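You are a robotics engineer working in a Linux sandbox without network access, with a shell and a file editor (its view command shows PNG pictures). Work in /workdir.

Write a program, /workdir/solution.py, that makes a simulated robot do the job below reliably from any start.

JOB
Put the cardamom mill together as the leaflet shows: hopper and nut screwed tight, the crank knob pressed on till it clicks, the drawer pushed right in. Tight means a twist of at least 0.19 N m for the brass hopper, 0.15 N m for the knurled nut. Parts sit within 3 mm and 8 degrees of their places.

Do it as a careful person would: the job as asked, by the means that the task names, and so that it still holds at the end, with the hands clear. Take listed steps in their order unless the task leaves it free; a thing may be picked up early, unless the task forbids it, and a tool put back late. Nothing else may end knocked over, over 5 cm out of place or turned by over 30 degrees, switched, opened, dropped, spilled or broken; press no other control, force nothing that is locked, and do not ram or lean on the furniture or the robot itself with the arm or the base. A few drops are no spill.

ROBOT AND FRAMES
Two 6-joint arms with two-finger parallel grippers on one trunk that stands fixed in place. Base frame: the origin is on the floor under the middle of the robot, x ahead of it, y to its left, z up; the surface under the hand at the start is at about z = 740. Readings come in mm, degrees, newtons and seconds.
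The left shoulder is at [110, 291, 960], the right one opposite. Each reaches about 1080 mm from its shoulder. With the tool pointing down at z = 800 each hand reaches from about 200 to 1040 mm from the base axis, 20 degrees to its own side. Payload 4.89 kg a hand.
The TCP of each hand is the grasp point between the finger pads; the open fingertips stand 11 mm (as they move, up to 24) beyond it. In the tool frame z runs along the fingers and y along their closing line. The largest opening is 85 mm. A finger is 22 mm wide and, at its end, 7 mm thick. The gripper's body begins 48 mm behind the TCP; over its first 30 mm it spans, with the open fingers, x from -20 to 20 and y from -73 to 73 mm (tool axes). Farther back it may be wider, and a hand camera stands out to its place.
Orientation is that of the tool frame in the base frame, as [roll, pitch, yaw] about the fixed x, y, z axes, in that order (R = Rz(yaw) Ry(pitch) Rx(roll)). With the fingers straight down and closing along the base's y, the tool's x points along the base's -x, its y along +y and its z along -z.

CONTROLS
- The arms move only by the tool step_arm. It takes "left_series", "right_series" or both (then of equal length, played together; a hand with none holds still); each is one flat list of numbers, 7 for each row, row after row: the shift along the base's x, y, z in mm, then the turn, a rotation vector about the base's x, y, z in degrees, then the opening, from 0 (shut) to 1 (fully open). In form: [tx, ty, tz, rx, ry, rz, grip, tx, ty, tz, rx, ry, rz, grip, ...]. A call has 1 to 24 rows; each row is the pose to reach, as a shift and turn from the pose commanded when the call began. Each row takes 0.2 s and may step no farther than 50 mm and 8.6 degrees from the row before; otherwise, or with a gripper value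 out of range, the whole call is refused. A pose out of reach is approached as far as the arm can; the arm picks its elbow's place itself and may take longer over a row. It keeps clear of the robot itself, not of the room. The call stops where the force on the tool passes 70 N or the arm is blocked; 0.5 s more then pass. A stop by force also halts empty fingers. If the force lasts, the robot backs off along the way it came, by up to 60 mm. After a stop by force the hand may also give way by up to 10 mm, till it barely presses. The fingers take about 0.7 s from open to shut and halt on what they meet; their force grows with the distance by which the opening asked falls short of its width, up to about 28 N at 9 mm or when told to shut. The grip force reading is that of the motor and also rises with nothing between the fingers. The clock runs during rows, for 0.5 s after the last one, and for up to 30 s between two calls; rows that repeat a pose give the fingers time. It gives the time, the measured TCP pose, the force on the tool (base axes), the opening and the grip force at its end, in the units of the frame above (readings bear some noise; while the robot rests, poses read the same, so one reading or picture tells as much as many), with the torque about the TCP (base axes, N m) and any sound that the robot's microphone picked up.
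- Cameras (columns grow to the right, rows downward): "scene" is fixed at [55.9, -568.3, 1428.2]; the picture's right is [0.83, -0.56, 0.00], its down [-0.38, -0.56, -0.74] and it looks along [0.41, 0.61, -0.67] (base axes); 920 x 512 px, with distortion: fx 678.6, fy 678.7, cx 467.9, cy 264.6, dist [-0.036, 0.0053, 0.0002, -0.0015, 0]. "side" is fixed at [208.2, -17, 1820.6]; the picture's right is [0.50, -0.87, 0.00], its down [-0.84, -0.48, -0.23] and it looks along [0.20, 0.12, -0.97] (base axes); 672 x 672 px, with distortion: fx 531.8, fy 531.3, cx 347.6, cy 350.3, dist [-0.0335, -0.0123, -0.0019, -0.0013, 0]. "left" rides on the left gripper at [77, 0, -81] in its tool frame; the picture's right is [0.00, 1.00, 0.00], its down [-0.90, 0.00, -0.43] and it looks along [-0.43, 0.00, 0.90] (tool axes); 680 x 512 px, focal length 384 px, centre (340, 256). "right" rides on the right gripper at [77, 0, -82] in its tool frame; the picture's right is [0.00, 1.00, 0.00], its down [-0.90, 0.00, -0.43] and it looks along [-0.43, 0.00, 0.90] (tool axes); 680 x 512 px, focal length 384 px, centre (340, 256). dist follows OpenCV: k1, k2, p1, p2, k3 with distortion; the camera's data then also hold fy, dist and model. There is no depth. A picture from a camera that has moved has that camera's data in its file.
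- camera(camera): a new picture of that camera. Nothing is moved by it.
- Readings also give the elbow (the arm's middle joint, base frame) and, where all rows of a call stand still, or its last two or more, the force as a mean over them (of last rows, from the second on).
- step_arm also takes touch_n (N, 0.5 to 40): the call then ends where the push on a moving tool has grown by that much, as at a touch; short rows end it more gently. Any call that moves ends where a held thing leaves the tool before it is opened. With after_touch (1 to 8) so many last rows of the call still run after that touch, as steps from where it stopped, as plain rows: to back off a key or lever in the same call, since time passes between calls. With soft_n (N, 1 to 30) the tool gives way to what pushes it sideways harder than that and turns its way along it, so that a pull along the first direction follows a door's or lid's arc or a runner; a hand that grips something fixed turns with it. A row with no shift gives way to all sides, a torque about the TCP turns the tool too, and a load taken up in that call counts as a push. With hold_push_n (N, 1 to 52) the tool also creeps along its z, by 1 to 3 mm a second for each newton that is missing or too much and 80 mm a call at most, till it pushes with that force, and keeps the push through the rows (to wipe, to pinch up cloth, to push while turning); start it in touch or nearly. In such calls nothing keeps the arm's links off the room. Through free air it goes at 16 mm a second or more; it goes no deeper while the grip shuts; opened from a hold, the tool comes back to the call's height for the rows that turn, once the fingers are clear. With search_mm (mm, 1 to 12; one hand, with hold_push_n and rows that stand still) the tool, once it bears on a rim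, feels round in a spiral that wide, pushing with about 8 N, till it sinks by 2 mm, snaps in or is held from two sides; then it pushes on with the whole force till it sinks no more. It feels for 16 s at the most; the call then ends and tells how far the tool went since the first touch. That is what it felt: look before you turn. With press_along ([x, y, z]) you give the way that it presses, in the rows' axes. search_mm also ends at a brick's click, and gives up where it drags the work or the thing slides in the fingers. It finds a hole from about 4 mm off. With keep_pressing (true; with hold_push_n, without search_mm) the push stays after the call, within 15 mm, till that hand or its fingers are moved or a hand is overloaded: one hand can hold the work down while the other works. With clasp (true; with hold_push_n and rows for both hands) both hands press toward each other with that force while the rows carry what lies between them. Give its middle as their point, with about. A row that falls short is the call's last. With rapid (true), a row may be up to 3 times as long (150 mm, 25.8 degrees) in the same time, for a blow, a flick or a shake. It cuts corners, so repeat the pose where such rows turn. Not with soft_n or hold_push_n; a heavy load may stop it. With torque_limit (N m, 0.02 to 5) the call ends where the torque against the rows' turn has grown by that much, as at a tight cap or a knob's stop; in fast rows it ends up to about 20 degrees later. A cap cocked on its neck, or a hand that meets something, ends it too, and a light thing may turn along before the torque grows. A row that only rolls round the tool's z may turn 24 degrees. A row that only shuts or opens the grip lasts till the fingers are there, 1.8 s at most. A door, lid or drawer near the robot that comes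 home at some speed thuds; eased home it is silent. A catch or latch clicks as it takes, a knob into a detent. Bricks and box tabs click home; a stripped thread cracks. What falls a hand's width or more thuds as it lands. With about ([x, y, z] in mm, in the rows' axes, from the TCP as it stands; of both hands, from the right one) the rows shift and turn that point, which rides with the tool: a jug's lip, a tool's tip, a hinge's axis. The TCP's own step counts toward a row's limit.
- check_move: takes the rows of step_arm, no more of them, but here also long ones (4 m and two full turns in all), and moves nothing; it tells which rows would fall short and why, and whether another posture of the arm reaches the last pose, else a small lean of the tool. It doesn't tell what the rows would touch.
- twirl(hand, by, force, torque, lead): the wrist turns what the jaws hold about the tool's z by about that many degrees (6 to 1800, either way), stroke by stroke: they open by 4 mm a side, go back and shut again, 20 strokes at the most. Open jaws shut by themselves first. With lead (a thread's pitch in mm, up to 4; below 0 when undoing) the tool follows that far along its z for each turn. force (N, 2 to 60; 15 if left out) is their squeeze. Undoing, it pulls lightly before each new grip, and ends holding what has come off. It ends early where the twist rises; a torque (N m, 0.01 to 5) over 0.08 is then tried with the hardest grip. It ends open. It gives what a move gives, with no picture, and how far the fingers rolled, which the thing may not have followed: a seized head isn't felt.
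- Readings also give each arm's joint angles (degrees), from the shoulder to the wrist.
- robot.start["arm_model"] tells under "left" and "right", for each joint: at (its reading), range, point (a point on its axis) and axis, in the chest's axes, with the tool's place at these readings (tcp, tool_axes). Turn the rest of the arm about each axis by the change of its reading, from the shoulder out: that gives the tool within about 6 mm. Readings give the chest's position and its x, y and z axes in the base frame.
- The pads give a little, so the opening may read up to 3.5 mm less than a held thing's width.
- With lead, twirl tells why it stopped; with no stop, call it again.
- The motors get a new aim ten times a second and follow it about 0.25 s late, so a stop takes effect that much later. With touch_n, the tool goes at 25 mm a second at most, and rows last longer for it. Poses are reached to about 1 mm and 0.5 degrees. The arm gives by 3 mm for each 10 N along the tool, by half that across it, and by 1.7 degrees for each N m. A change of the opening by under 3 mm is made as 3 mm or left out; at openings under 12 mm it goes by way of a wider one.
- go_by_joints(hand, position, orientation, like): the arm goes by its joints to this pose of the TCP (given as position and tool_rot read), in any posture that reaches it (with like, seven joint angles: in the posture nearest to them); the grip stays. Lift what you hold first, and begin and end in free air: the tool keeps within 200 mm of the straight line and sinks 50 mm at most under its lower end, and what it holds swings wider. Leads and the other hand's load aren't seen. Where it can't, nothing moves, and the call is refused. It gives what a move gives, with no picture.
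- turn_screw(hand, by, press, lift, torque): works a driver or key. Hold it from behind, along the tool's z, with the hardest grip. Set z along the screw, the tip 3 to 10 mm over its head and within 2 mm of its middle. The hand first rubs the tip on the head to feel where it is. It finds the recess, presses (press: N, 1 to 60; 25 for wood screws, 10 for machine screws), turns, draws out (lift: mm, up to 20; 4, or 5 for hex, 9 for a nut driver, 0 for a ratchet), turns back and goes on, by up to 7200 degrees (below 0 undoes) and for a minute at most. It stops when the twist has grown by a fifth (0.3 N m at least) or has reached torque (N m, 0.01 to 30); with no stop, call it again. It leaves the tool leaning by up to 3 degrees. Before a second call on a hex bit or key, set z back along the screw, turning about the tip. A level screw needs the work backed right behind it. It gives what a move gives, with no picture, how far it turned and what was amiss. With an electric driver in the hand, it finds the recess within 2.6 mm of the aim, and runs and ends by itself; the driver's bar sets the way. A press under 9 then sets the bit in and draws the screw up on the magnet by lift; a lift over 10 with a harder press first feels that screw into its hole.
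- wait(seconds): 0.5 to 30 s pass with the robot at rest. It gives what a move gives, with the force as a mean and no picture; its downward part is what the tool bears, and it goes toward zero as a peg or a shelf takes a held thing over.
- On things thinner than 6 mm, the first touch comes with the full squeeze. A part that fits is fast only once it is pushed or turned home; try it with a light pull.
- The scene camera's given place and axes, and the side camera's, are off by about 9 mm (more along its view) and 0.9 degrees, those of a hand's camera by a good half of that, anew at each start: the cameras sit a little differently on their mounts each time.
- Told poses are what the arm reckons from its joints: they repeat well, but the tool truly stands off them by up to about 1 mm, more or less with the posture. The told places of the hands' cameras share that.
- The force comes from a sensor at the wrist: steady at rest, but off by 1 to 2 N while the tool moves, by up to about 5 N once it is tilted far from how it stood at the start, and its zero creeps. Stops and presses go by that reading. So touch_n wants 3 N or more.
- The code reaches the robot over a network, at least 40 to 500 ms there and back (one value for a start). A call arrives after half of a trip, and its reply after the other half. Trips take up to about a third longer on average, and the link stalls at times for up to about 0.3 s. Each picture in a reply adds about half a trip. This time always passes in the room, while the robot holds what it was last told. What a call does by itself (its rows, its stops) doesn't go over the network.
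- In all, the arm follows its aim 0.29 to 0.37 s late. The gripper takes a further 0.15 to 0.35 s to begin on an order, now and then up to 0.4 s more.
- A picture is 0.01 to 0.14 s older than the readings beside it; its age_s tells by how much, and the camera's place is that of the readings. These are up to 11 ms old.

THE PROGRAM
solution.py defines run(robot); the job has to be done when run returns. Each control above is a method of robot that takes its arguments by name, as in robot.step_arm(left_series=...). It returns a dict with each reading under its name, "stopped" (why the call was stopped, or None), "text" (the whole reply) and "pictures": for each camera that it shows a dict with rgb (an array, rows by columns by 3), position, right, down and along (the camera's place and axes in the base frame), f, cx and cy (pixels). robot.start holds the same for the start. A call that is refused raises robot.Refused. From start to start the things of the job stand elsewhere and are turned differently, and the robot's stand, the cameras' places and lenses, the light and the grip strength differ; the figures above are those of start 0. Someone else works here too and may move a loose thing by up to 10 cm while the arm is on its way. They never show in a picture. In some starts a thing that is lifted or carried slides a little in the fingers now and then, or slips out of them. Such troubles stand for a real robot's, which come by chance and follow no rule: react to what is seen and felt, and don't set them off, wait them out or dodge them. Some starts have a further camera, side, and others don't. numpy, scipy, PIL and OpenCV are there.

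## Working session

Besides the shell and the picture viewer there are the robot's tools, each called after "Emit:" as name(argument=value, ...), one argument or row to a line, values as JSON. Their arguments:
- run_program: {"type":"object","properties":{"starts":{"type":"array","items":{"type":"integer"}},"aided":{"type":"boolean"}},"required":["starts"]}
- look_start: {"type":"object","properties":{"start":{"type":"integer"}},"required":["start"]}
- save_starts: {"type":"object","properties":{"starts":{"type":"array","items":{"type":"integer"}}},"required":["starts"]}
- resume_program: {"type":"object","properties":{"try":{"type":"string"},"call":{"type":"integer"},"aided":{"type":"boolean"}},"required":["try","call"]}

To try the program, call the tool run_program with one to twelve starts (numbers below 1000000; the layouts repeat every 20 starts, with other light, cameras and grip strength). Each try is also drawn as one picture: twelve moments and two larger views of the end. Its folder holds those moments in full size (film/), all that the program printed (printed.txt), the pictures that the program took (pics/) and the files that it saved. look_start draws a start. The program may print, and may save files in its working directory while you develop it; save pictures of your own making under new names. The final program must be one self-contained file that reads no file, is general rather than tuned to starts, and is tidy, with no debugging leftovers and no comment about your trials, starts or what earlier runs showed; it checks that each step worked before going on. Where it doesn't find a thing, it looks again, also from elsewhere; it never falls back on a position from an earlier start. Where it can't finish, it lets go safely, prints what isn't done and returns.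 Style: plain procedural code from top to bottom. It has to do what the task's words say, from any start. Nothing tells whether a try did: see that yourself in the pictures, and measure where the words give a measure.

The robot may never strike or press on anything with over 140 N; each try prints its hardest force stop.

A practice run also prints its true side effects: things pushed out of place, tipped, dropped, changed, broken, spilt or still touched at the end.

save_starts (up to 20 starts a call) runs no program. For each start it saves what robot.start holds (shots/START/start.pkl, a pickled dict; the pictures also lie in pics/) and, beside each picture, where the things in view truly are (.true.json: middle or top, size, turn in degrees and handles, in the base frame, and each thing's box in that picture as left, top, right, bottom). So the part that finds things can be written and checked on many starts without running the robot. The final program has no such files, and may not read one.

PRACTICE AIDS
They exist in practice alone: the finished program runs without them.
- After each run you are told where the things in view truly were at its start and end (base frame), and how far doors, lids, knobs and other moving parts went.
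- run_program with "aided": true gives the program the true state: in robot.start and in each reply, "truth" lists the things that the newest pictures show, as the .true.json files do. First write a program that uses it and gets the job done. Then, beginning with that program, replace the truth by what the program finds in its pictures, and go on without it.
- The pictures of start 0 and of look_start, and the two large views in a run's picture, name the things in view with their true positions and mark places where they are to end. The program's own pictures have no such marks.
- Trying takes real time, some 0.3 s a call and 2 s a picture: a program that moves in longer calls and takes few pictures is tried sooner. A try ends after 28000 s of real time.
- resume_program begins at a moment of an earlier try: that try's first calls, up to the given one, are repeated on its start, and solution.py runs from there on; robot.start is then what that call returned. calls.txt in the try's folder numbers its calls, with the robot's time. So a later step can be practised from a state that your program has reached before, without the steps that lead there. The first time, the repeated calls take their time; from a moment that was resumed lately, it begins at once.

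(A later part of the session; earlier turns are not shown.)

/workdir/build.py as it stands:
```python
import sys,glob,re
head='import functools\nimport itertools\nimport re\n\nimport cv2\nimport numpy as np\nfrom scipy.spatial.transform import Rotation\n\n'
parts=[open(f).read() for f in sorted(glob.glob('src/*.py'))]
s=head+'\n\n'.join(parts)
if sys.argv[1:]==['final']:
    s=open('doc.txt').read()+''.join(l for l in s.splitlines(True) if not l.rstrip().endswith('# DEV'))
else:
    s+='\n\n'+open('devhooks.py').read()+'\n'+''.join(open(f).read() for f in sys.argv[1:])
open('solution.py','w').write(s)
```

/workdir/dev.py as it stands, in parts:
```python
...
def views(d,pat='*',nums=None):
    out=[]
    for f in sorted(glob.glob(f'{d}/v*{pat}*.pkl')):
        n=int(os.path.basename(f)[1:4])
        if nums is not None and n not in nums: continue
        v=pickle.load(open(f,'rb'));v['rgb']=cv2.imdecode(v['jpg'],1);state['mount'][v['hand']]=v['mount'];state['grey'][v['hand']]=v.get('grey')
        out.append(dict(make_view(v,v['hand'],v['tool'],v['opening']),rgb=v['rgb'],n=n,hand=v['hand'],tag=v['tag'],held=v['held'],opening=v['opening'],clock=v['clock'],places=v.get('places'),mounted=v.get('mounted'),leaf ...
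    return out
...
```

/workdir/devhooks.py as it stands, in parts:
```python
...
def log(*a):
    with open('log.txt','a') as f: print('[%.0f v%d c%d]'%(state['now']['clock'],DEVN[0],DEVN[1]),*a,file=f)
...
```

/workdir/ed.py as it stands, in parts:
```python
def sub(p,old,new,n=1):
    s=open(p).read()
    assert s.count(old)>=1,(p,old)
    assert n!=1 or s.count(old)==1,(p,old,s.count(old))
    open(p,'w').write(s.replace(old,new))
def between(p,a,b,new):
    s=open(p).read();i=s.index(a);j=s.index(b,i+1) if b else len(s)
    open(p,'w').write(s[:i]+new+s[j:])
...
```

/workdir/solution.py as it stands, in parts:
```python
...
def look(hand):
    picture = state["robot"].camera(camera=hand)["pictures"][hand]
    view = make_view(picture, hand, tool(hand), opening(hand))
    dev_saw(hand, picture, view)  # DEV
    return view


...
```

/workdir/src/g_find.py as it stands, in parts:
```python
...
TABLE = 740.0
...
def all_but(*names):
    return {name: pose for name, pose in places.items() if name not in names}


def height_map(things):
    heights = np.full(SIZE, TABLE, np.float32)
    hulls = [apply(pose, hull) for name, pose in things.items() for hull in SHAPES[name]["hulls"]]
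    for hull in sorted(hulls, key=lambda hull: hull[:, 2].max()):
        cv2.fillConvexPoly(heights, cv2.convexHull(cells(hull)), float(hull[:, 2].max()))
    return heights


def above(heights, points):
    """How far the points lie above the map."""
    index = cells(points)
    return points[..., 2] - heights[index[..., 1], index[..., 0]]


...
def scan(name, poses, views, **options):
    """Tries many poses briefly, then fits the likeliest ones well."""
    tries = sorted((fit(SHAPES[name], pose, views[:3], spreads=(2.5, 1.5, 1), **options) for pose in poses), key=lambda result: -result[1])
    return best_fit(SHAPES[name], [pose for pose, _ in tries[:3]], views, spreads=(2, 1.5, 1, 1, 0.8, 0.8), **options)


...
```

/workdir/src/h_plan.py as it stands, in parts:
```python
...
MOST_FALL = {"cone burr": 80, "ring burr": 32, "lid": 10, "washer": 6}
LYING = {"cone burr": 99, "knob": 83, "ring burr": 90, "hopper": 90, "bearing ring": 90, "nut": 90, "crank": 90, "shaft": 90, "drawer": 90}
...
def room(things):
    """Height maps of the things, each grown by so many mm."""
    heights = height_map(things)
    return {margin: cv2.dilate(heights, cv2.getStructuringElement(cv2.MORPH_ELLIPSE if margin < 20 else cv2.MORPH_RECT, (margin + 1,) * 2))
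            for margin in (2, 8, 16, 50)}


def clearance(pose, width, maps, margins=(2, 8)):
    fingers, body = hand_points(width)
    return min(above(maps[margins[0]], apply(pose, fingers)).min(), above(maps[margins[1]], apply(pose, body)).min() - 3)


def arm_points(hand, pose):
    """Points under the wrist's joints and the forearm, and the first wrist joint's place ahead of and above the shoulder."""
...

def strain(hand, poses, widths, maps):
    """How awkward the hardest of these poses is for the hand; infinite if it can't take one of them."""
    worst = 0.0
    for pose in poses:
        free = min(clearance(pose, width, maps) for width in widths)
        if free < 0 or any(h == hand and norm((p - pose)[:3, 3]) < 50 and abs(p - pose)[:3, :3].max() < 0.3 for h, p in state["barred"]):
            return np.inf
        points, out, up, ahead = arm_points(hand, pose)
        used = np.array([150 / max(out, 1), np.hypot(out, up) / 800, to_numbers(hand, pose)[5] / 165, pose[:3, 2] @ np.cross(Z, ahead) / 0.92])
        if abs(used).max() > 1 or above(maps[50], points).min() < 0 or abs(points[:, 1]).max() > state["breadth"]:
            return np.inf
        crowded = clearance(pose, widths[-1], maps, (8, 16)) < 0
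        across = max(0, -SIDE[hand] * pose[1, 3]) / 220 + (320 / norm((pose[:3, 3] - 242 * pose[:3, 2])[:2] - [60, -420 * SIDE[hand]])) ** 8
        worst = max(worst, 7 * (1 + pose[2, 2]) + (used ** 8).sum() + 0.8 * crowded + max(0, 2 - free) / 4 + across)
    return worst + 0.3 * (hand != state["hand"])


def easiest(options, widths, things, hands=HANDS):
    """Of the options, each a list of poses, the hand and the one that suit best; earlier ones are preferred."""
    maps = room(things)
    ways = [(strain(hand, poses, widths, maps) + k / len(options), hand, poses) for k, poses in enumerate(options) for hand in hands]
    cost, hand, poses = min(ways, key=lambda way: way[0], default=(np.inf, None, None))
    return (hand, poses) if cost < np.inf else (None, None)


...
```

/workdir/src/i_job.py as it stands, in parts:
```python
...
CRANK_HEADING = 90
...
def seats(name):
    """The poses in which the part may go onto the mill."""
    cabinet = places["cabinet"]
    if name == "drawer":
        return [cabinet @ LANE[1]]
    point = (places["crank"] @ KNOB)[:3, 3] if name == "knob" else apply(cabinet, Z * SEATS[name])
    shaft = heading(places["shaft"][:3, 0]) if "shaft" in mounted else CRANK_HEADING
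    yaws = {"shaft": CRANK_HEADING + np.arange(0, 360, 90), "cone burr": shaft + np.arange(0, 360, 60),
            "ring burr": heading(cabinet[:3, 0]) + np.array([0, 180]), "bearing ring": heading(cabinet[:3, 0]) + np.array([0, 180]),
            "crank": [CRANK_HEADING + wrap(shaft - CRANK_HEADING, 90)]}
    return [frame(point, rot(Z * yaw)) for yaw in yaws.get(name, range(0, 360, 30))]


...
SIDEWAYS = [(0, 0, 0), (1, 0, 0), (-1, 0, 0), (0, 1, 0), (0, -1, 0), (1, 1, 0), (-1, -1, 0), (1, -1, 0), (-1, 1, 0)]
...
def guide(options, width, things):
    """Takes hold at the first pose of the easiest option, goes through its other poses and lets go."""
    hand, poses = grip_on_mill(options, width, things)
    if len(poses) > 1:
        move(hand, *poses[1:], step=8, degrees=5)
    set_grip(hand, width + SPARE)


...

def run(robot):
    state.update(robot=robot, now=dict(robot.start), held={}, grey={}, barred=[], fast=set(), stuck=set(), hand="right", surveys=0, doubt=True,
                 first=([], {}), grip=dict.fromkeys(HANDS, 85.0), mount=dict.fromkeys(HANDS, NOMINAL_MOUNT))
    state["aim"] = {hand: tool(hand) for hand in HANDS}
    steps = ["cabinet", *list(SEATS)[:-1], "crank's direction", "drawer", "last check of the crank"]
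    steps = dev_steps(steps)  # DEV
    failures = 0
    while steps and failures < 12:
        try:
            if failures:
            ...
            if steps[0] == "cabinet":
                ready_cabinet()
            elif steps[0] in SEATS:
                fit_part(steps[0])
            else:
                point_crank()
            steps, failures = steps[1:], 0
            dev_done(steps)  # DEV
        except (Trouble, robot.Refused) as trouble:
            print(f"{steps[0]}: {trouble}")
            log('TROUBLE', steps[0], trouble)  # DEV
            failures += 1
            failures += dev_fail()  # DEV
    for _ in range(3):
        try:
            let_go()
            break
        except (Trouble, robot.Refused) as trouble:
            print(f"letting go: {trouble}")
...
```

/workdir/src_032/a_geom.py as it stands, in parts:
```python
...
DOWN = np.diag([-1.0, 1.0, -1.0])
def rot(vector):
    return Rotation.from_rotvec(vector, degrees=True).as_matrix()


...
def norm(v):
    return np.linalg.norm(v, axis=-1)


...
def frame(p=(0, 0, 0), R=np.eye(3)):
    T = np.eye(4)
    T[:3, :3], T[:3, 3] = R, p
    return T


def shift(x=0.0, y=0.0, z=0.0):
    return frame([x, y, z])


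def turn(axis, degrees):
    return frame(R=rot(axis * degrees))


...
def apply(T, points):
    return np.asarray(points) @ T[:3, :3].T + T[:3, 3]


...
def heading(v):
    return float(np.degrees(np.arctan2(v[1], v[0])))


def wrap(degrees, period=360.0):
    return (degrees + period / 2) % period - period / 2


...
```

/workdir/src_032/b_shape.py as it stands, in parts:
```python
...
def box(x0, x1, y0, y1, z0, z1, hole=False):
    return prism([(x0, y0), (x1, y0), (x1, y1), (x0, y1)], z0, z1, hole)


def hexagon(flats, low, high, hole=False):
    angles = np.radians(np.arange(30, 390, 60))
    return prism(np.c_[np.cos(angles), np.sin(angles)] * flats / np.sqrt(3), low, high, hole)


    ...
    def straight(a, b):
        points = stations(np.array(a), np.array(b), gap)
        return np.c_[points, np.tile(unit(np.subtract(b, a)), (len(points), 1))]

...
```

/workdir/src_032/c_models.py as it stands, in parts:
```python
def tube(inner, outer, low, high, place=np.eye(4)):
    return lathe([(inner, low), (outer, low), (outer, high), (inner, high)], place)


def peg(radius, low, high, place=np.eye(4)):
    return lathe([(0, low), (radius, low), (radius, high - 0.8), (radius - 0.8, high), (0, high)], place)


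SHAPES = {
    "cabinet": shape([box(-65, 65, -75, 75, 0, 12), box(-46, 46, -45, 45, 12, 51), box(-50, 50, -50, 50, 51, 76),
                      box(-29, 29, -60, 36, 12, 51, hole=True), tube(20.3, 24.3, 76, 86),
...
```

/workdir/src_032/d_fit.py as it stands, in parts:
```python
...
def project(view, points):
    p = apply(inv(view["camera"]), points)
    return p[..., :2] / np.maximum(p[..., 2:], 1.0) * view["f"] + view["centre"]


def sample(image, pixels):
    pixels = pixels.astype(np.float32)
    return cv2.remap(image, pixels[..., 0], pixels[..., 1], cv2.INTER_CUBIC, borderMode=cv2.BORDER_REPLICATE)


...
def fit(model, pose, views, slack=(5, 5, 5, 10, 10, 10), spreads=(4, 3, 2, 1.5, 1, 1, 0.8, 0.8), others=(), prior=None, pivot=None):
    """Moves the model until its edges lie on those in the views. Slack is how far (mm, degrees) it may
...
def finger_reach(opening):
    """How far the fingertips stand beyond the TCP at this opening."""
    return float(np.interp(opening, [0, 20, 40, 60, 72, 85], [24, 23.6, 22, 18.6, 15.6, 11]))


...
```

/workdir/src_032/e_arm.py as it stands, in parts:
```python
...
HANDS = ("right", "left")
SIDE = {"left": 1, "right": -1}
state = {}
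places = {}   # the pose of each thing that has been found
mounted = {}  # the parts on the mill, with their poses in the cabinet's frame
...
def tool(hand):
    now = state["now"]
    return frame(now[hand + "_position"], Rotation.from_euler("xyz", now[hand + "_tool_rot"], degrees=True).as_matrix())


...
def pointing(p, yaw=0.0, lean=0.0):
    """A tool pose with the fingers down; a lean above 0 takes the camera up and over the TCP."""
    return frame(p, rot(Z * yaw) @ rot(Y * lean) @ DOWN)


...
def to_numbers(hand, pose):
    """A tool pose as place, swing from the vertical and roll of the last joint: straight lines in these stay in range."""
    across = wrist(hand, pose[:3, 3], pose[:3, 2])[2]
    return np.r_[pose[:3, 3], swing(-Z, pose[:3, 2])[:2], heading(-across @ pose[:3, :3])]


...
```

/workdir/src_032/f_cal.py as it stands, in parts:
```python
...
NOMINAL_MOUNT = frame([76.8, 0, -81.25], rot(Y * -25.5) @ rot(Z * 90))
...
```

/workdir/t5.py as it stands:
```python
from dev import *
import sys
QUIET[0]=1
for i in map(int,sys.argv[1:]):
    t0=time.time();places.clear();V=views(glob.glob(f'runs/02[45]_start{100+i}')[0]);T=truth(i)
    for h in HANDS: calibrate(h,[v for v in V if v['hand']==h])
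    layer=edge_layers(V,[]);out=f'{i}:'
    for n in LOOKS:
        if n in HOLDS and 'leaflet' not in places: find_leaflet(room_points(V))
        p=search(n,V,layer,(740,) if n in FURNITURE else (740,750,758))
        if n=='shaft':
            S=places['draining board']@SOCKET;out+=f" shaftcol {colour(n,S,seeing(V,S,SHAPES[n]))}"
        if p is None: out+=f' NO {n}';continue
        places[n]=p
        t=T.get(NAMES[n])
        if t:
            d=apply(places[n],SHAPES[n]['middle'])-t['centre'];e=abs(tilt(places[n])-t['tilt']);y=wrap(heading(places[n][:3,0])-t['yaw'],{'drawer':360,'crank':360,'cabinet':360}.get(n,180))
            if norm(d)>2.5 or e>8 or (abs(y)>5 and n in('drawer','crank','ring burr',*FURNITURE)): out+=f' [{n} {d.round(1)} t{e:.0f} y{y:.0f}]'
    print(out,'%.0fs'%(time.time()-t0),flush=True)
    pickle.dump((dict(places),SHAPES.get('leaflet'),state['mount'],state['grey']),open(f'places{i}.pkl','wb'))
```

View /tmp/o.png

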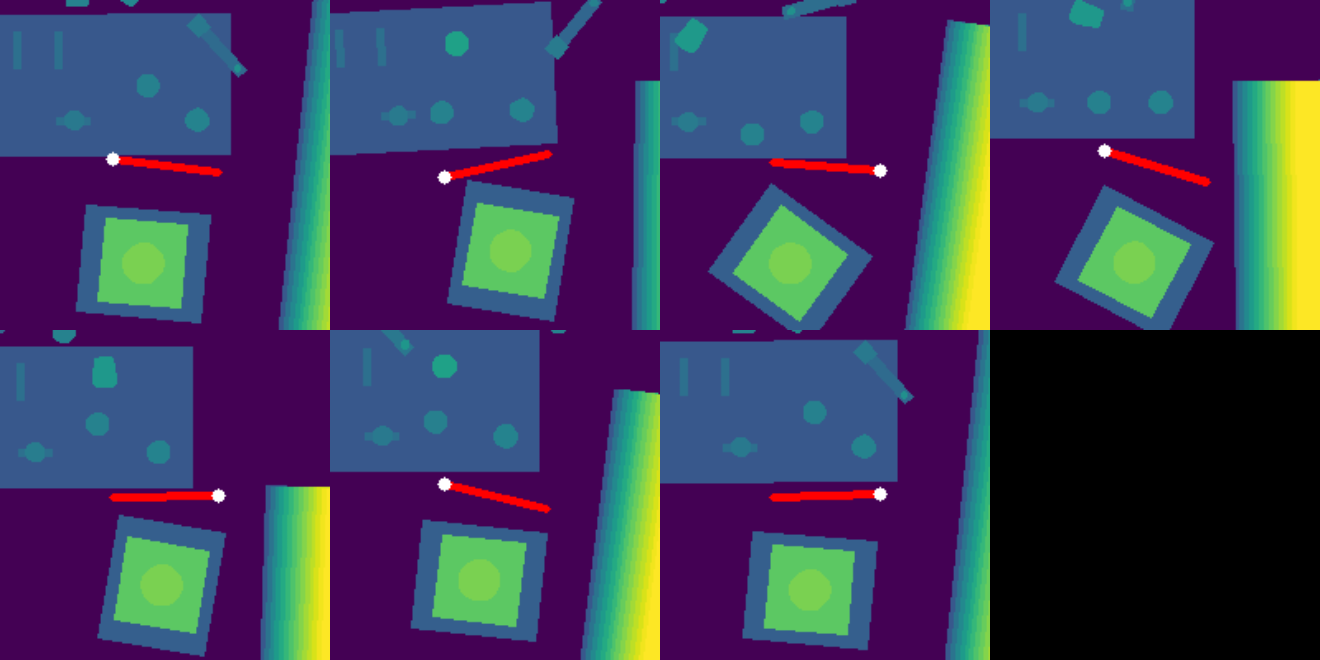

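```bash
cd /workdir && cat > doc.txt <<'EOF'
"""Puts the cardamom mill together in the leaflet's order.

The hand cameras survey the table, and each part is found by fitting the edges of its shape to the pictures.
A grip is chosen that keeps the hand clear where the part lies and at the mill. The part is lowered by touch,
screwed or pressed home where it has to be, and looked at on its seat before the next one is fetched.
A step that doesn't work out is begun again from a new look.

Lengths are in mm, angles in degrees, and poses are 4 x 4 matrices in the base frame unless said otherwise.
"""
EOF
python3 build.py final && awk 'length>125{print FILENAME":"FNR": "length": "$0}' src/*.py | grep -v "# DEV" ; wc -l solution.py; python3 build.py
```

```text
src/b_shape.py:78: 131:             curves = [straight(a, b) for a, b in [*zip(low, np.roll(low, 1, 0)), *zip(high, np.roll(high, 1, 0)), *zip(low, high)]]
src/c_models.py:13: 134:     "shaft": shape([tube(0, 4, 0, 18), hexagon(10, 18, 103.6), box(-3.5, 3.5, -3.5, 3.5, 103.6, 114.6), peg(2.9, 114.6, 129.5)], 1.2),
src/c_models.py:14: 138:     "cone burr": shape([lathe([(0, 0), (13.2, 0), (13.2, 3.7), (9.85, 14.7), (9.85, 26), (0, 26)]), hexagon(10.5, -1, 27, hole=True)], 1),
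src/c_models.py:16: 129:     "hopper": shape([lathe([(25.4, 0), (29.1, 0), (29.1, 20), (28.4, 22), (28.4, 57.9), (25.4, 57.2), (25.4, 26.5), (16.3, 26.5),
src/c_models.py:18: 126:     "bearing ring": shape([lathe([(21, 0), (24.5, 0), (24.5, 6.2), (28.5, 6.2), (28.5, 14), (21, 14)]), tube(6.25, 10, 0, 14),
src/c_models.py:28: 127:                      lathe([(0, 0), (5, 0), (5, 9.2), (7.8, 9.2), (7.8, 18), (0, 18)], shift(0, -40, 20) @ turn(X, 90))], 2.5),
src/c_models.py:29: 138:     "draining board": shape([box(-85, 85, -150, 150, 0, 10), box(-46.5, -38.5, -60, -20, 10, 18), box(20.5, 64.5, -111.5, -103.5, 10, 18),
src/d_fit.py:53: 132: def fit(model, pose, views, slack=(5, 5, 5, 10, 10, 10), spreads=(4, 3, 2, 1.5, 1, 1, 0.8, 0.8), others=(), prior=None, pivot=None):
src/f_cal.py:70: 135:     steady = dict(views[0], image=sum(view["image"] for view in views) / len(views), camera=mount, open=np.ones_like(views[0]["open"]))
src/g_find.py:96: 127:         return np.array([(100 * (x * float(np.cos(a)) + y * float(np.sin(a))) / (seen + 300)).astype(np.int8) for a in angles])
src/g_find.py:155: 139:             r, g, b = np.log(np.maximum(sample(view["image"], project(view, shown)[None])[0], 0) + 4).T - np.log(view["grey"] + 4)[:, None]
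src/g_find.py:175: 139:     tries = sorted((fit(SHAPES[name], pose, views[:3], spreads=(2.5, 1.5, 1), **options) for pose in poses), key=lambda result: -result[1])
src/g_find.py:257: 135:     SHAPES["leaflet"] = dict(hulls=[np.array([(x, y, z + 10) for x in ends for y in (z * slope - 3, 200)]) for z in range(0, 270, 10)])
src/h_plan.py:4: 126: # The ways to hold each part, the best first: its width there, the place (x, y), the fingertips' heights and the hand's turns.
src/h_plan.py:22: 139: LYING = {"cone burr": 99, "knob": 83, "ring burr": 90, "hopper": 90, "bearing ring": 90, "nut": 90, "crank": 90, "shaft": 90, "drawer": 90}
src/h_plan.py:50: 139:     return {margin: cv2.dilate(heights, cv2.getStructuringElement(cv2.MORPH_ELLIPSE if margin < 20 else cv2.MORPH_RECT, (margin + 1,) * 2))
src/h_plan.py:74: 137:         if free < 0 or any(h == hand and norm((p - pose)[:3, 3]) < 50 and abs(p - pose)[:3, :3].max() < 0.3 for h, p in state["barred"]):
src/h_plan.py:77: 143:         used = np.array([150 / max(out, 1), np.hypot(out, up) / 800, to_numbers(hand, pose)[5] / 165, pose[:3, 2] @ np.cross(Z, ahead) / 0.92])
src/h_plan.py:81: 140:         across = max(0, -SIDE[hand] * pose[1, 3]) / 220 + (320 / norm((pose[:3, 3] - 242 * pose[:3, 2])[:2] - [60, -420 * SIDE[hand]])) ** 8
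src/h_plan.py:89: 133:     ways = [(strain(hand, poses, widths, maps) + k / len(options), hand, poses) for k, poses in enumerate(options) for hand in hands]
src/h_plan.py:113: 143:                 place = shift(x, y, height) @ turn(Z, angle) @ turn(Y, lean) @ frame(R=DOWN) @ shift(0, 0, beyond * sine - finger_reach(width))
src/h_plan.py:142: 127:     flat = (cv2.dilate(heights, around) == cv2.erode(heights, around)) & (heights < TABLE + 11) & (cv2.erode(area, around) > 0)
src/h_plan.py:164: 136:                 yield strain(hand, [shift(0, 0, 2) @ goal @ grip["pose"]], (width, width + SPARE), maps) + norm(spot - near) / 200, goal
src/i_job.py:64: 136:         options = [[shift(0, 0, up) @ anchor @ shift(x, side * y, -70)] for up in (0, 40, 90) for y in (45, 20) for x in (-40, -10, 20)]
src/i_job.py:84: 127:         poses = [pose @ shift(x, y) @ turn(Z, angle) for angle in range(-28, 12, 4) for x, y in 4 * np.array(SIDEWAYS)[:5, :2]]
src/i_job.py:113: 141:     pose, score = scan("shaft", [upright @ frame(Z * 10, rot([a, b, 0])) @ shift(0, 0, -10) for a in leans for b in leans], views, **options)
src/i_job.py:171: 132:             "ring burr": heading(cabinet[:3, 0]) + np.array([0, 180]), "bearing ring": heading(cabinet[:3, 0]) + np.array([0, 180]),
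src/i_job.py:204: 132:                 yield strain(hand, poses, [grip["width"]], maps) + 4 * drop / MOST_FALL.get(name, 1) + ((roll - 80) / 60) ** 2, seat
src/i_job.py:361: 135:             goals = [goal for rest in (0, LYING.get(name, 0)) for goal in resting(name, rest, origin[:3, 3])(hand, grip, room(places))]
src/i_job.py:376: 128:     """Lowers the held part from over the mouth to its seat, trying to the sides where it sticks. Tells whether it got there."""
src/i_job.py:604: 142:             options.append([pointing(apply(cabinet, [0, y, 25]), yaw, sign * lean) @ shift(0, 0, -finger_reach(0)) for y in (-out - 76, -72)])
src/i_job.py:704: 138:     for back, angle in sorted(itertools.product((0, 20, 40), range(-96, 97, 12)), key=lambda change: change[0] + change[1] ** 2 / 12)[1:]:
src/i_job.py:737: 128:         guide([[cabinet @ grip, shift(0, 0, 4) @ cabinet @ grip, shift(0, 0, 4) @ goal @ grip, goal @ grip] for grip in collar],
src/i_job.py:746: 143:     state.update(robot=robot, now=dict(robot.start), held={}, grey={}, barred=[], fast=set(), stuck=set(), hand="right", surveys=0, doubt=True,
1776 solution.py
```

```bash
cd /workdir && cat ed.py && cat > p40.py <<'EOF'
from ed import *
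B='/workdir/src/b_shape.py'
sub(B,'''            curves = [straight(a, b) for a, b in [*zip(low, np.roll(low, 1, 0)), *zip(high, np.roll(high, 1, 0)), *zip(low, high)]]
''','''            ends = [*zip(low, np.roll(low, 1, 0)), *zip(high, np.roll(high, 1, 0)), *zip(low, high)]
            curves = [straight(a, b) for a, b in ends]
''')
sub(C,'''box(-3.5, 3.5, -3.5, 3.5, 103.6, 114.6), peg(2.9''','''box(-3.5, 3.5, -3.5, 3.5, 103.6, 114.6),
                    peg(2.9''')
sub(C,'''(9.85, 26), (0, 26)]), hexagon(10.5''','''(9.85, 26), (0, 26)]),
                        hexagon(10.5''')
sub(C,'''(25.4, 26.5), (16.3, 26.5),
                            (16.3, 22)''','''(25.4, 26.5),
                            (16.3, 26.5), (16.3, 22)''')
sub(C,'''(21, 14)]), tube(6.25, 10, 0, 14),
                           box(9''','''(21, 14)]),
                           tube(6.25, 10, 0, 14), box(9''')
sub(C,'''(0, 18)], shift(0, -40, 20) @ turn(X, 90))], 2.5),''','''(0, 18)],
                           shift(0, -40, 20) @ turn(X, 90))], 2.5),''')
sub(C,''' box(20.5, 64.5, -111.5, -103.5, 10, 18),
                             box(20.5, 64.5, -61.5, -53.5, 10, 18), tube(''','''
                             box(20.5, 64.5, -111.5, -103.5, 10, 18), box(20.5, 64.5, -61.5, -53.5, 10, 18),
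                             tube(''')
sub(C,'''SHAPES = {
''','''# Each thing in its own frame: the origin is under its axis or middle, and z is up as it stands on the mill.
SHAPES = {
''')
sub(C,'''def tube(inner, outer, low, high, place=np.eye(4)):
''','''def tube(inner, outer, low, high, place=np.eye(4)):
''')
sub(D,'''0.8, 0.8), others=(), prior=None, pivot=None):''','''0.8, 0.8), others=(),
        prior=None, pivot=None):''')
sub(F,'''    steady = dict(views[0], image=sum(view["image"] for view in views) / len(views), camera=mount, open=np.ones_like(views[0]["open"]))
''','''    mean = sum(view["image"] for view in views) / len(views)  # only the fingers stay sharp in it
    steady = dict(views[0], image=mean, camera=mount, open=np.ones_like(views[0]["open"]))
''')
sub(G,'''        return np.array([(100 * (x * float(np.cos(a)) + y * float(np.sin(a))) / (seen + 300)).astype(np.int8) for a in angles])
''','''        edges = (x * float(np.cos(a)) + y * float(np.sin(a)) for a in angles)
        return np.array([(100 * edge / (seen + 300)).astype(np.int8) for edge in edges])
''')
sub(G,'''            r, g, b = np.log(np.maximum(sample(view["image"], project(view, shown)[None])[0], 0) + 4).T - np.log(view["grey"] + 4)[:, None]
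''','''            pixels = np.maximum(sample(view["image"], project(view, shown)[None])[0], 0)
            r, g, b = np.log((pixels + 4) / (view["grey"] + 4)).T
''')
sub(G,'''    tries = sorted((fit(SHAPES[name], pose, views[:3], spreads=(2.5, 1.5, 1), **options) for pose in poses), key=lambda result: -result[1])
''','''    tries = [fit(SHAPES[name], pose, views[:3], spreads=(2.5, 1.5, 1), **options) for pose in poses]
    tries.sort(key=lambda result: -result[1])
''')
sub(G,'''    SHAPES["leaflet"] = dict(hulls=[np.array([(x, y, z + 10) for x in ends for y in (z * slope - 3, 200)]) for z in range(0, 270, 10)])
''','''    steps = [np.array([(x, y, z + 10) for x in ends for y in (z * slope - 3, 200)]) for z in range(0, 270, 10)]
    SHAPES["leaflet"] = dict(hulls=steps)
''')
sub(H,'''# The ways to hold each part, the best first: its width there, the place (x, y), the fingertips' heights and the hand's turns.
''','''# The ways to hold each part, the best first: its width, the place (x, y), the fingertips' heights and the hand's turns.
''')
sub(H,'''"nut": 90, "crank": 90, "shaft": 90, "drawer": 90}
SPARE = 16
BACK = shift(0, 0, -45)
''','''"nut": 90, "crank": 90,
         "shaft": 90, "drawer": 90}
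# How much wider than a part the fingers open, and from how far back they come to it.
SPARE = 16
BACK = shift(0, 0, -45)
''')
sub(H,'''    heights = height_map(things)
    return {margin: cv2.dilate(heights, cv2.getStructuringElement(cv2.MORPH_ELLIPSE if margin < 20 else cv2.MORPH_RECT, (margin + 1,) * 2))
            for margin in (2, 8, 16, 50)}
''','''    heights, forms = height_map(things), {2: cv2.MORPH_ELLIPSE, 8: cv2.MORPH_ELLIPSE, 16: cv2.MORPH_ELLIPSE, 50: cv2.MORPH_RECT}
    return {margin: cv2.dilate(heights, cv2.getStructuringElement(form, (margin + 1,) * 2)) for margin, form in forms.items()}
'''.replace('heights, forms = height_map(things), {','heights = height_map(things)\n    forms = {').replace('''    return {margin: cv2.dilate(heights, cv2.getStructuringElement(form, (margin + 1,) * 2)) for margin''','''    return {margin: cv2.dilate(heights, cv2.getStructuringElement(form, (margin + 1,) * 2))
            for margin'''))
between(H,'def strain(','def easiest(','''def barred(hand, pose):
    """Whether the hand has already been unable to get to a pose like this one."""
    return any(other == hand and norm((failed - pose)[:3, 3]) < 50 and abs(failed - pose)[:3, :3].max() < 0.3
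               for other, failed in state["barred"])


def strain(hand, poses, widths, maps):
    """How awkward the hardest of these poses is for the hand; infinite if it can't take one of them."""
    worst = 0.0
    for pose in poses:
        free = min(clearance(pose, width, maps) for width in widths)
        if free < 0 or barred(hand, pose):
            return np.inf
        points, out, up, ahead = arm_points(hand, pose)
        # The shares used of the arm's fold, its reach, the last joint's roll and the wrist's sideways bend.
        used = np.array([150 / max(out, 1), np.hypot(out, up) / 800, to_numbers(hand, pose)[5] / 165,
                         pose[:3, 2] @ np.cross(Z, ahead) / 0.92])
        if abs(used).max() > 1 or above(maps[50], points).min() < 0 or abs(points[:, 1]).max() > state["breadth"]:
            return np.inf
        tight = 0.8 * (clearance(pose, widths[-1], maps, (8, 16)) < 0) + max(0, 2 - free) / 4
        across = max(0, -SIDE[hand] * pose[1, 3]) / 220 + (320 / norm(points[0, :2] - [60, -420 * SIDE[hand]])) ** 8
        worst = max(worst, 7 * (1 + pose[2, 2]) + (used ** 8).sum() + tight + across)
    return worst + 0.3 * (hand != state["hand"])


''')
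sub(H,'''k / len(options), hand, poses) for k, poses''','''k / len(options), hand, poses)
            for k, poses''')
sub(H,'''                place = shift(x, y, height) @ turn(Z, angle) @ turn(Y, lean) @ frame(R=DOWN) @ shift(0, 0, beyond * sine - finger_reach(width))
''','''                place = pointing([x, y, height], angle, lean) @ shift(0, 0, beyond * sine - finger_reach(width))
''')
sub(H,'''    flat = (cv2.dilate(heights, around) == cv2.erode(heights, around)) & (heights < TABLE + 11) & (cv2.erode(area, around) > 0)
    rows, columns = np.nonzero(flat)
''','''    flat = cv2.dilate(heights, around) == cv2.erode(heights, around)
    rows, columns = np.nonzero(flat & (heights < TABLE + 11) & (cv2.erode(area, around) > 0))
''')
sub(H,'''                yield strain(hand, [shift(0, 0, 2) @ goal @ grip["pose"]], (width, width + SPARE), maps) + norm(spot - near) / 200, goal
''','''                cost = strain(hand, [shift(0, 0, 2) @ goal @ grip["pose"]], (width, width + SPARE), maps)
                yield cost + norm(spot - near) / 200, goal
''')
sub(J,'''shift(x, side * y, -70)] for up in''','''shift(x, side * y, -70)]
                   for up in''')
sub(J,'''turn(Z, angle) for angle in range(-28, 12, 4) for x, y in 4 * np.array(SIDEWAYS)[:5, :2]]''','''turn(Z, angle) for angle in range(-28, 12, 4) for x, y, _ in SIDEWAYS[:5]]''')
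sub(J,'''poses = [pose @ shift(x, y) @ turn(Z, angle) for angle in range(-28''','''poses = [pose @ shift(4 * x, 4 * y) @ turn(Z, angle) for angle in range(-28''')
sub(J,'''    pose, score = scan("shaft", [upright @ frame(Z * 10, rot([a, b, 0])) @ shift(0, 0, -10) for a in leans for b in leans], views, **options)
''','''    poses = [upright @ frame(Z * 10, rot([a, b, 0])) @ shift(0, 0, -10) for a in leans for b in leans]
    pose, score = scan("shaft", poses, views, **options)
''')
sub(J,'''    yaws = {"shaft": CRANK_HEADING + np.arange(0, 360, 90), "cone burr": shaft + np.arange(0, 360, 60),
            "ring burr": heading(cabinet[:3, 0]) + np.array([0, 180]), "bearing ring": heading(cabinet[:3, 0]) + np.array([0, 180]),
            "crank": [CRANK_HEADING + wrap(shaft - CRANK_HEADING, 90)]}
''','''    slots = heading(cabinet[:3, 0]) + np.array([0, 180])
    yaws = {"shaft": CRANK_HEADING + np.arange(0, 360, 90), "cone burr": shaft + np.arange(0, 360, 60),
            "ring burr": slots, "bearing ring": slots, "crank": [CRANK_HEADING + wrap(shaft - CRANK_HEADING, 90)]}
''')
sub(J,'''                yield strain(hand, poses, [grip["width"]], maps) + 4 * drop / MOST_FALL.get(name, 1) + ((roll - 80) / 60) ** 2, seat
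''','''                cost = strain(hand, poses, [grip["width"]], maps)
                yield cost + 4 * drop / MOST_FALL.get(name, 1) + ((roll - 80) / 60) ** 2, seat
''')
sub(J,'''            goals = [goal for rest in (0, LYING.get(name, 0)) for goal in resting''','''            goals = [goal for rest in (0, LYING.get(name, 0))
                     for goal in resting''')
sub(J,'''    """Lowers the held part from over the mouth to its seat, trying to the sides where it sticks. Tells whether it got there."""''',
'''    """Lowers the held part from over the mouth to its seat, trying to the sides where it sticks.
    Tells whether it got there."""''')
sub(J,'''            options.append([pointing(apply(cabinet, [0, y, 25]), yaw, sign * lean) @ shift(0, 0, -finger_reach(0)) for y in (-out - 76, -72)])
''','''            options.append([pointing(apply(cabinet, [0, y, 25]), yaw, sign * lean) @ shift(0, 0, -finger_reach(0))
                            for y in (-out - 76, -72)])
''')
sub(J,'''    for back, angle in sorted(itertools.product((0, 20, 40), range(-96, 97, 12)), key=lambda change: change[0] + change[1] ** 2 / 12)[1:]:
''','''    changes = sorted(itertools.product((0, 20, 40), range(-96, 97, 12)), key=lambda change: change[0] + change[1] ** 2 / 12)
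    for back, angle in changes[1:]:
''')
sub(J,'''        guide([[cabinet @ grip, shift(0, 0, 4) @ cabinet @ grip, shift(0, 0, 4) @ goal @ grip, goal @ grip] for grip in collar],
              48.6, all_but("cabinet"))
''','''        way = cabinet, shift(0, 0, 4) @ cabinet, shift(0, 0, 4) @ goal, goal
        guide([[pose @ grip for pose in way] for grip in collar], 48.6, all_but("cabinet"))
''')
sub(J,'''    state.update(robot=robot, now=dict(robot.start), held={}, grey={}, barred=[], fast=set(), stuck=set(), hand="right", surveys=0, doubt=True,
                 first=([], {}), grip=dict.fromkeys(HANDS, 85.0), mount=dict.fromkeys(HANDS, NOMINAL_MOUNT))
    state["aim"] = {hand: tool(hand) for hand in HANDS}
''','''    start_afresh(robot)
''')
sub(J,'''def run(robot):
''','''def start_afresh(robot):
    """Sets up the record of the robot, with nothing known of the table yet."""
    places.clear()
    mounted.clear()
    state.update(
        robot=robot,
        now=dict(robot.start),                       # the newest readings
        hand="right",                                # the hand at work
        grip=dict.fromkeys(HANDS, 85.0),             # the opening asked of each hand
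        held={},                                     # what a hand holds, and its pose in the tool's frame
        mount=dict.fromkeys(HANDS, NOMINAL_MOUNT),   # each camera's pose in the tool's frame
        grey={},                                     # the table's colour in each camera
        surveys=0,                                   # how often the table has been looked over
        first=([], {}),                              # the views and places from the first time
        doubt=True,                                  # whether it has to be looked over now
        barred=[],                                   # poses that a hand couldn't get to
        stuck=set(),                                 # parts for which no grip was found
        fast=set(),                                  # parts that were felt to be tight or heard to click
    )
    state["aim"] = {hand: tool(hand) for hand in HANDS}


def run(robot):
''')
sub(J,'''        except (Trouble, robot.Refused) as trouble:
            print(f"{steps[0]}: {trouble}")
''','''        except Exception as trouble:
            print(f"{steps[0]}: {trouble}")
            state["doubt"] |= not isinstance(trouble, Trouble)
            dev_trace(trouble)  # DEV
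''')
sub(J,'''        except (Trouble, robot.Refused) as trouble:
            print(f"letting go''','''        except Exception as trouble:
            print(f"letting go''')
open('/workdir/devhooks.py','a').write('''def dev_trace(e):
    import traceback
    if not isinstance(e,Trouble): log('TROUBLE CRASH',traceback.format_exc().replace('\\n',' // '))
''')
EOF
python3 p40.py && python3 build.py && python3 chk.py; awk 'length>125{print FILENAME":"FNR": "length": "$0}' src/*.py | grep -v "# DEV"; export OMP_NUM_THREADS=1 OPENBLAS_NUM_THREADS=1; (python3 t5.py 3 8 > o1.txt 2>&1 &); python3 t9.py 0 3 8 18 | cut -c1-220; sleep 45; tail -5 o1.txt | cut -c1-250
```

```text
def sub(p,old,new,n=1):
    s=open(p).read()
    assert s.count(old)>=1,(p,old)
    assert n!=1 or s.count(old)==1,(p,old,s.count(old))
    open(p,'w').write(s.replace(old,new))
def between(p,a,b,new):
    s=open(p).read();i=s.index(a);j=s.index(b,i+1) if b else len(s)
    open(p,'w').write(s[:i]+new+s[j:])
C,D,E_,F,G,H,J=['src/'+x+'.py' for x in 'c_models d_fit e_arm f_cal g_find h_plan i_job'.split()]
unused os
unused run
unused json
0:  | shaf r 0/0 | cone r 0/0 f26 | ring l 30/30 | hopp l 1/0 | bear l 1/0 | lid l 10/10 | cran r 8/10 | wash r 2/0 | nut r 2/0 | knob r 1/0 fork +++ | draw l 30/30 push left 10 17s
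3: SHIFT [-0. 40.  0.] yaw -12.0 tilt [ | shaf r 0/0 | cone r 0/0 f26 | ring l 30/30 | hopp l 1/0 | bear l 1/0 | lid l 1/0 | cran r 21/20 c1.0 | wash r 1/0 | nut r 0/0 | knob r STAGE 44/70 | knob r 0/0 fork +++ | draw l 
8: SHIFT [ 0. 20.  0.] yaw -12.0 tilt [ | shaf r 0/0 | cone r 1/0 f26 | ring l 30/30 | hopp l 0/0 | bear r 10/10 | lid l 1/0 | cran r 1/0 c1.0 | wash r 1/0 | nut r 2/0 | knob r 22/60 fork +++ | draw l 9/0 push left 10 13
18:  | shaf r 0/0 | cone r STAGE 47/50 c1.45 | cone r 0/0 f26 | ring r 16/30 | hopp l 0/0 | bear l 0/0 | lid l 18/0 | cran r 0/0 | wash r 1/0 | nut r 4/0 | knob r STAGE 11/70 | knob r 0/0 fork +++ | draw r 10/10 push rig
3: shaftcol [ 0.15 -0.19 -0.29] 56s
8: shaftcol [ 0.17 -0.18 -0.22] 34s
```

```bash
cd /workdir && rm -rf src_033 && cp -r src src_033 && python3 build.py
```

```text
(no output)
```

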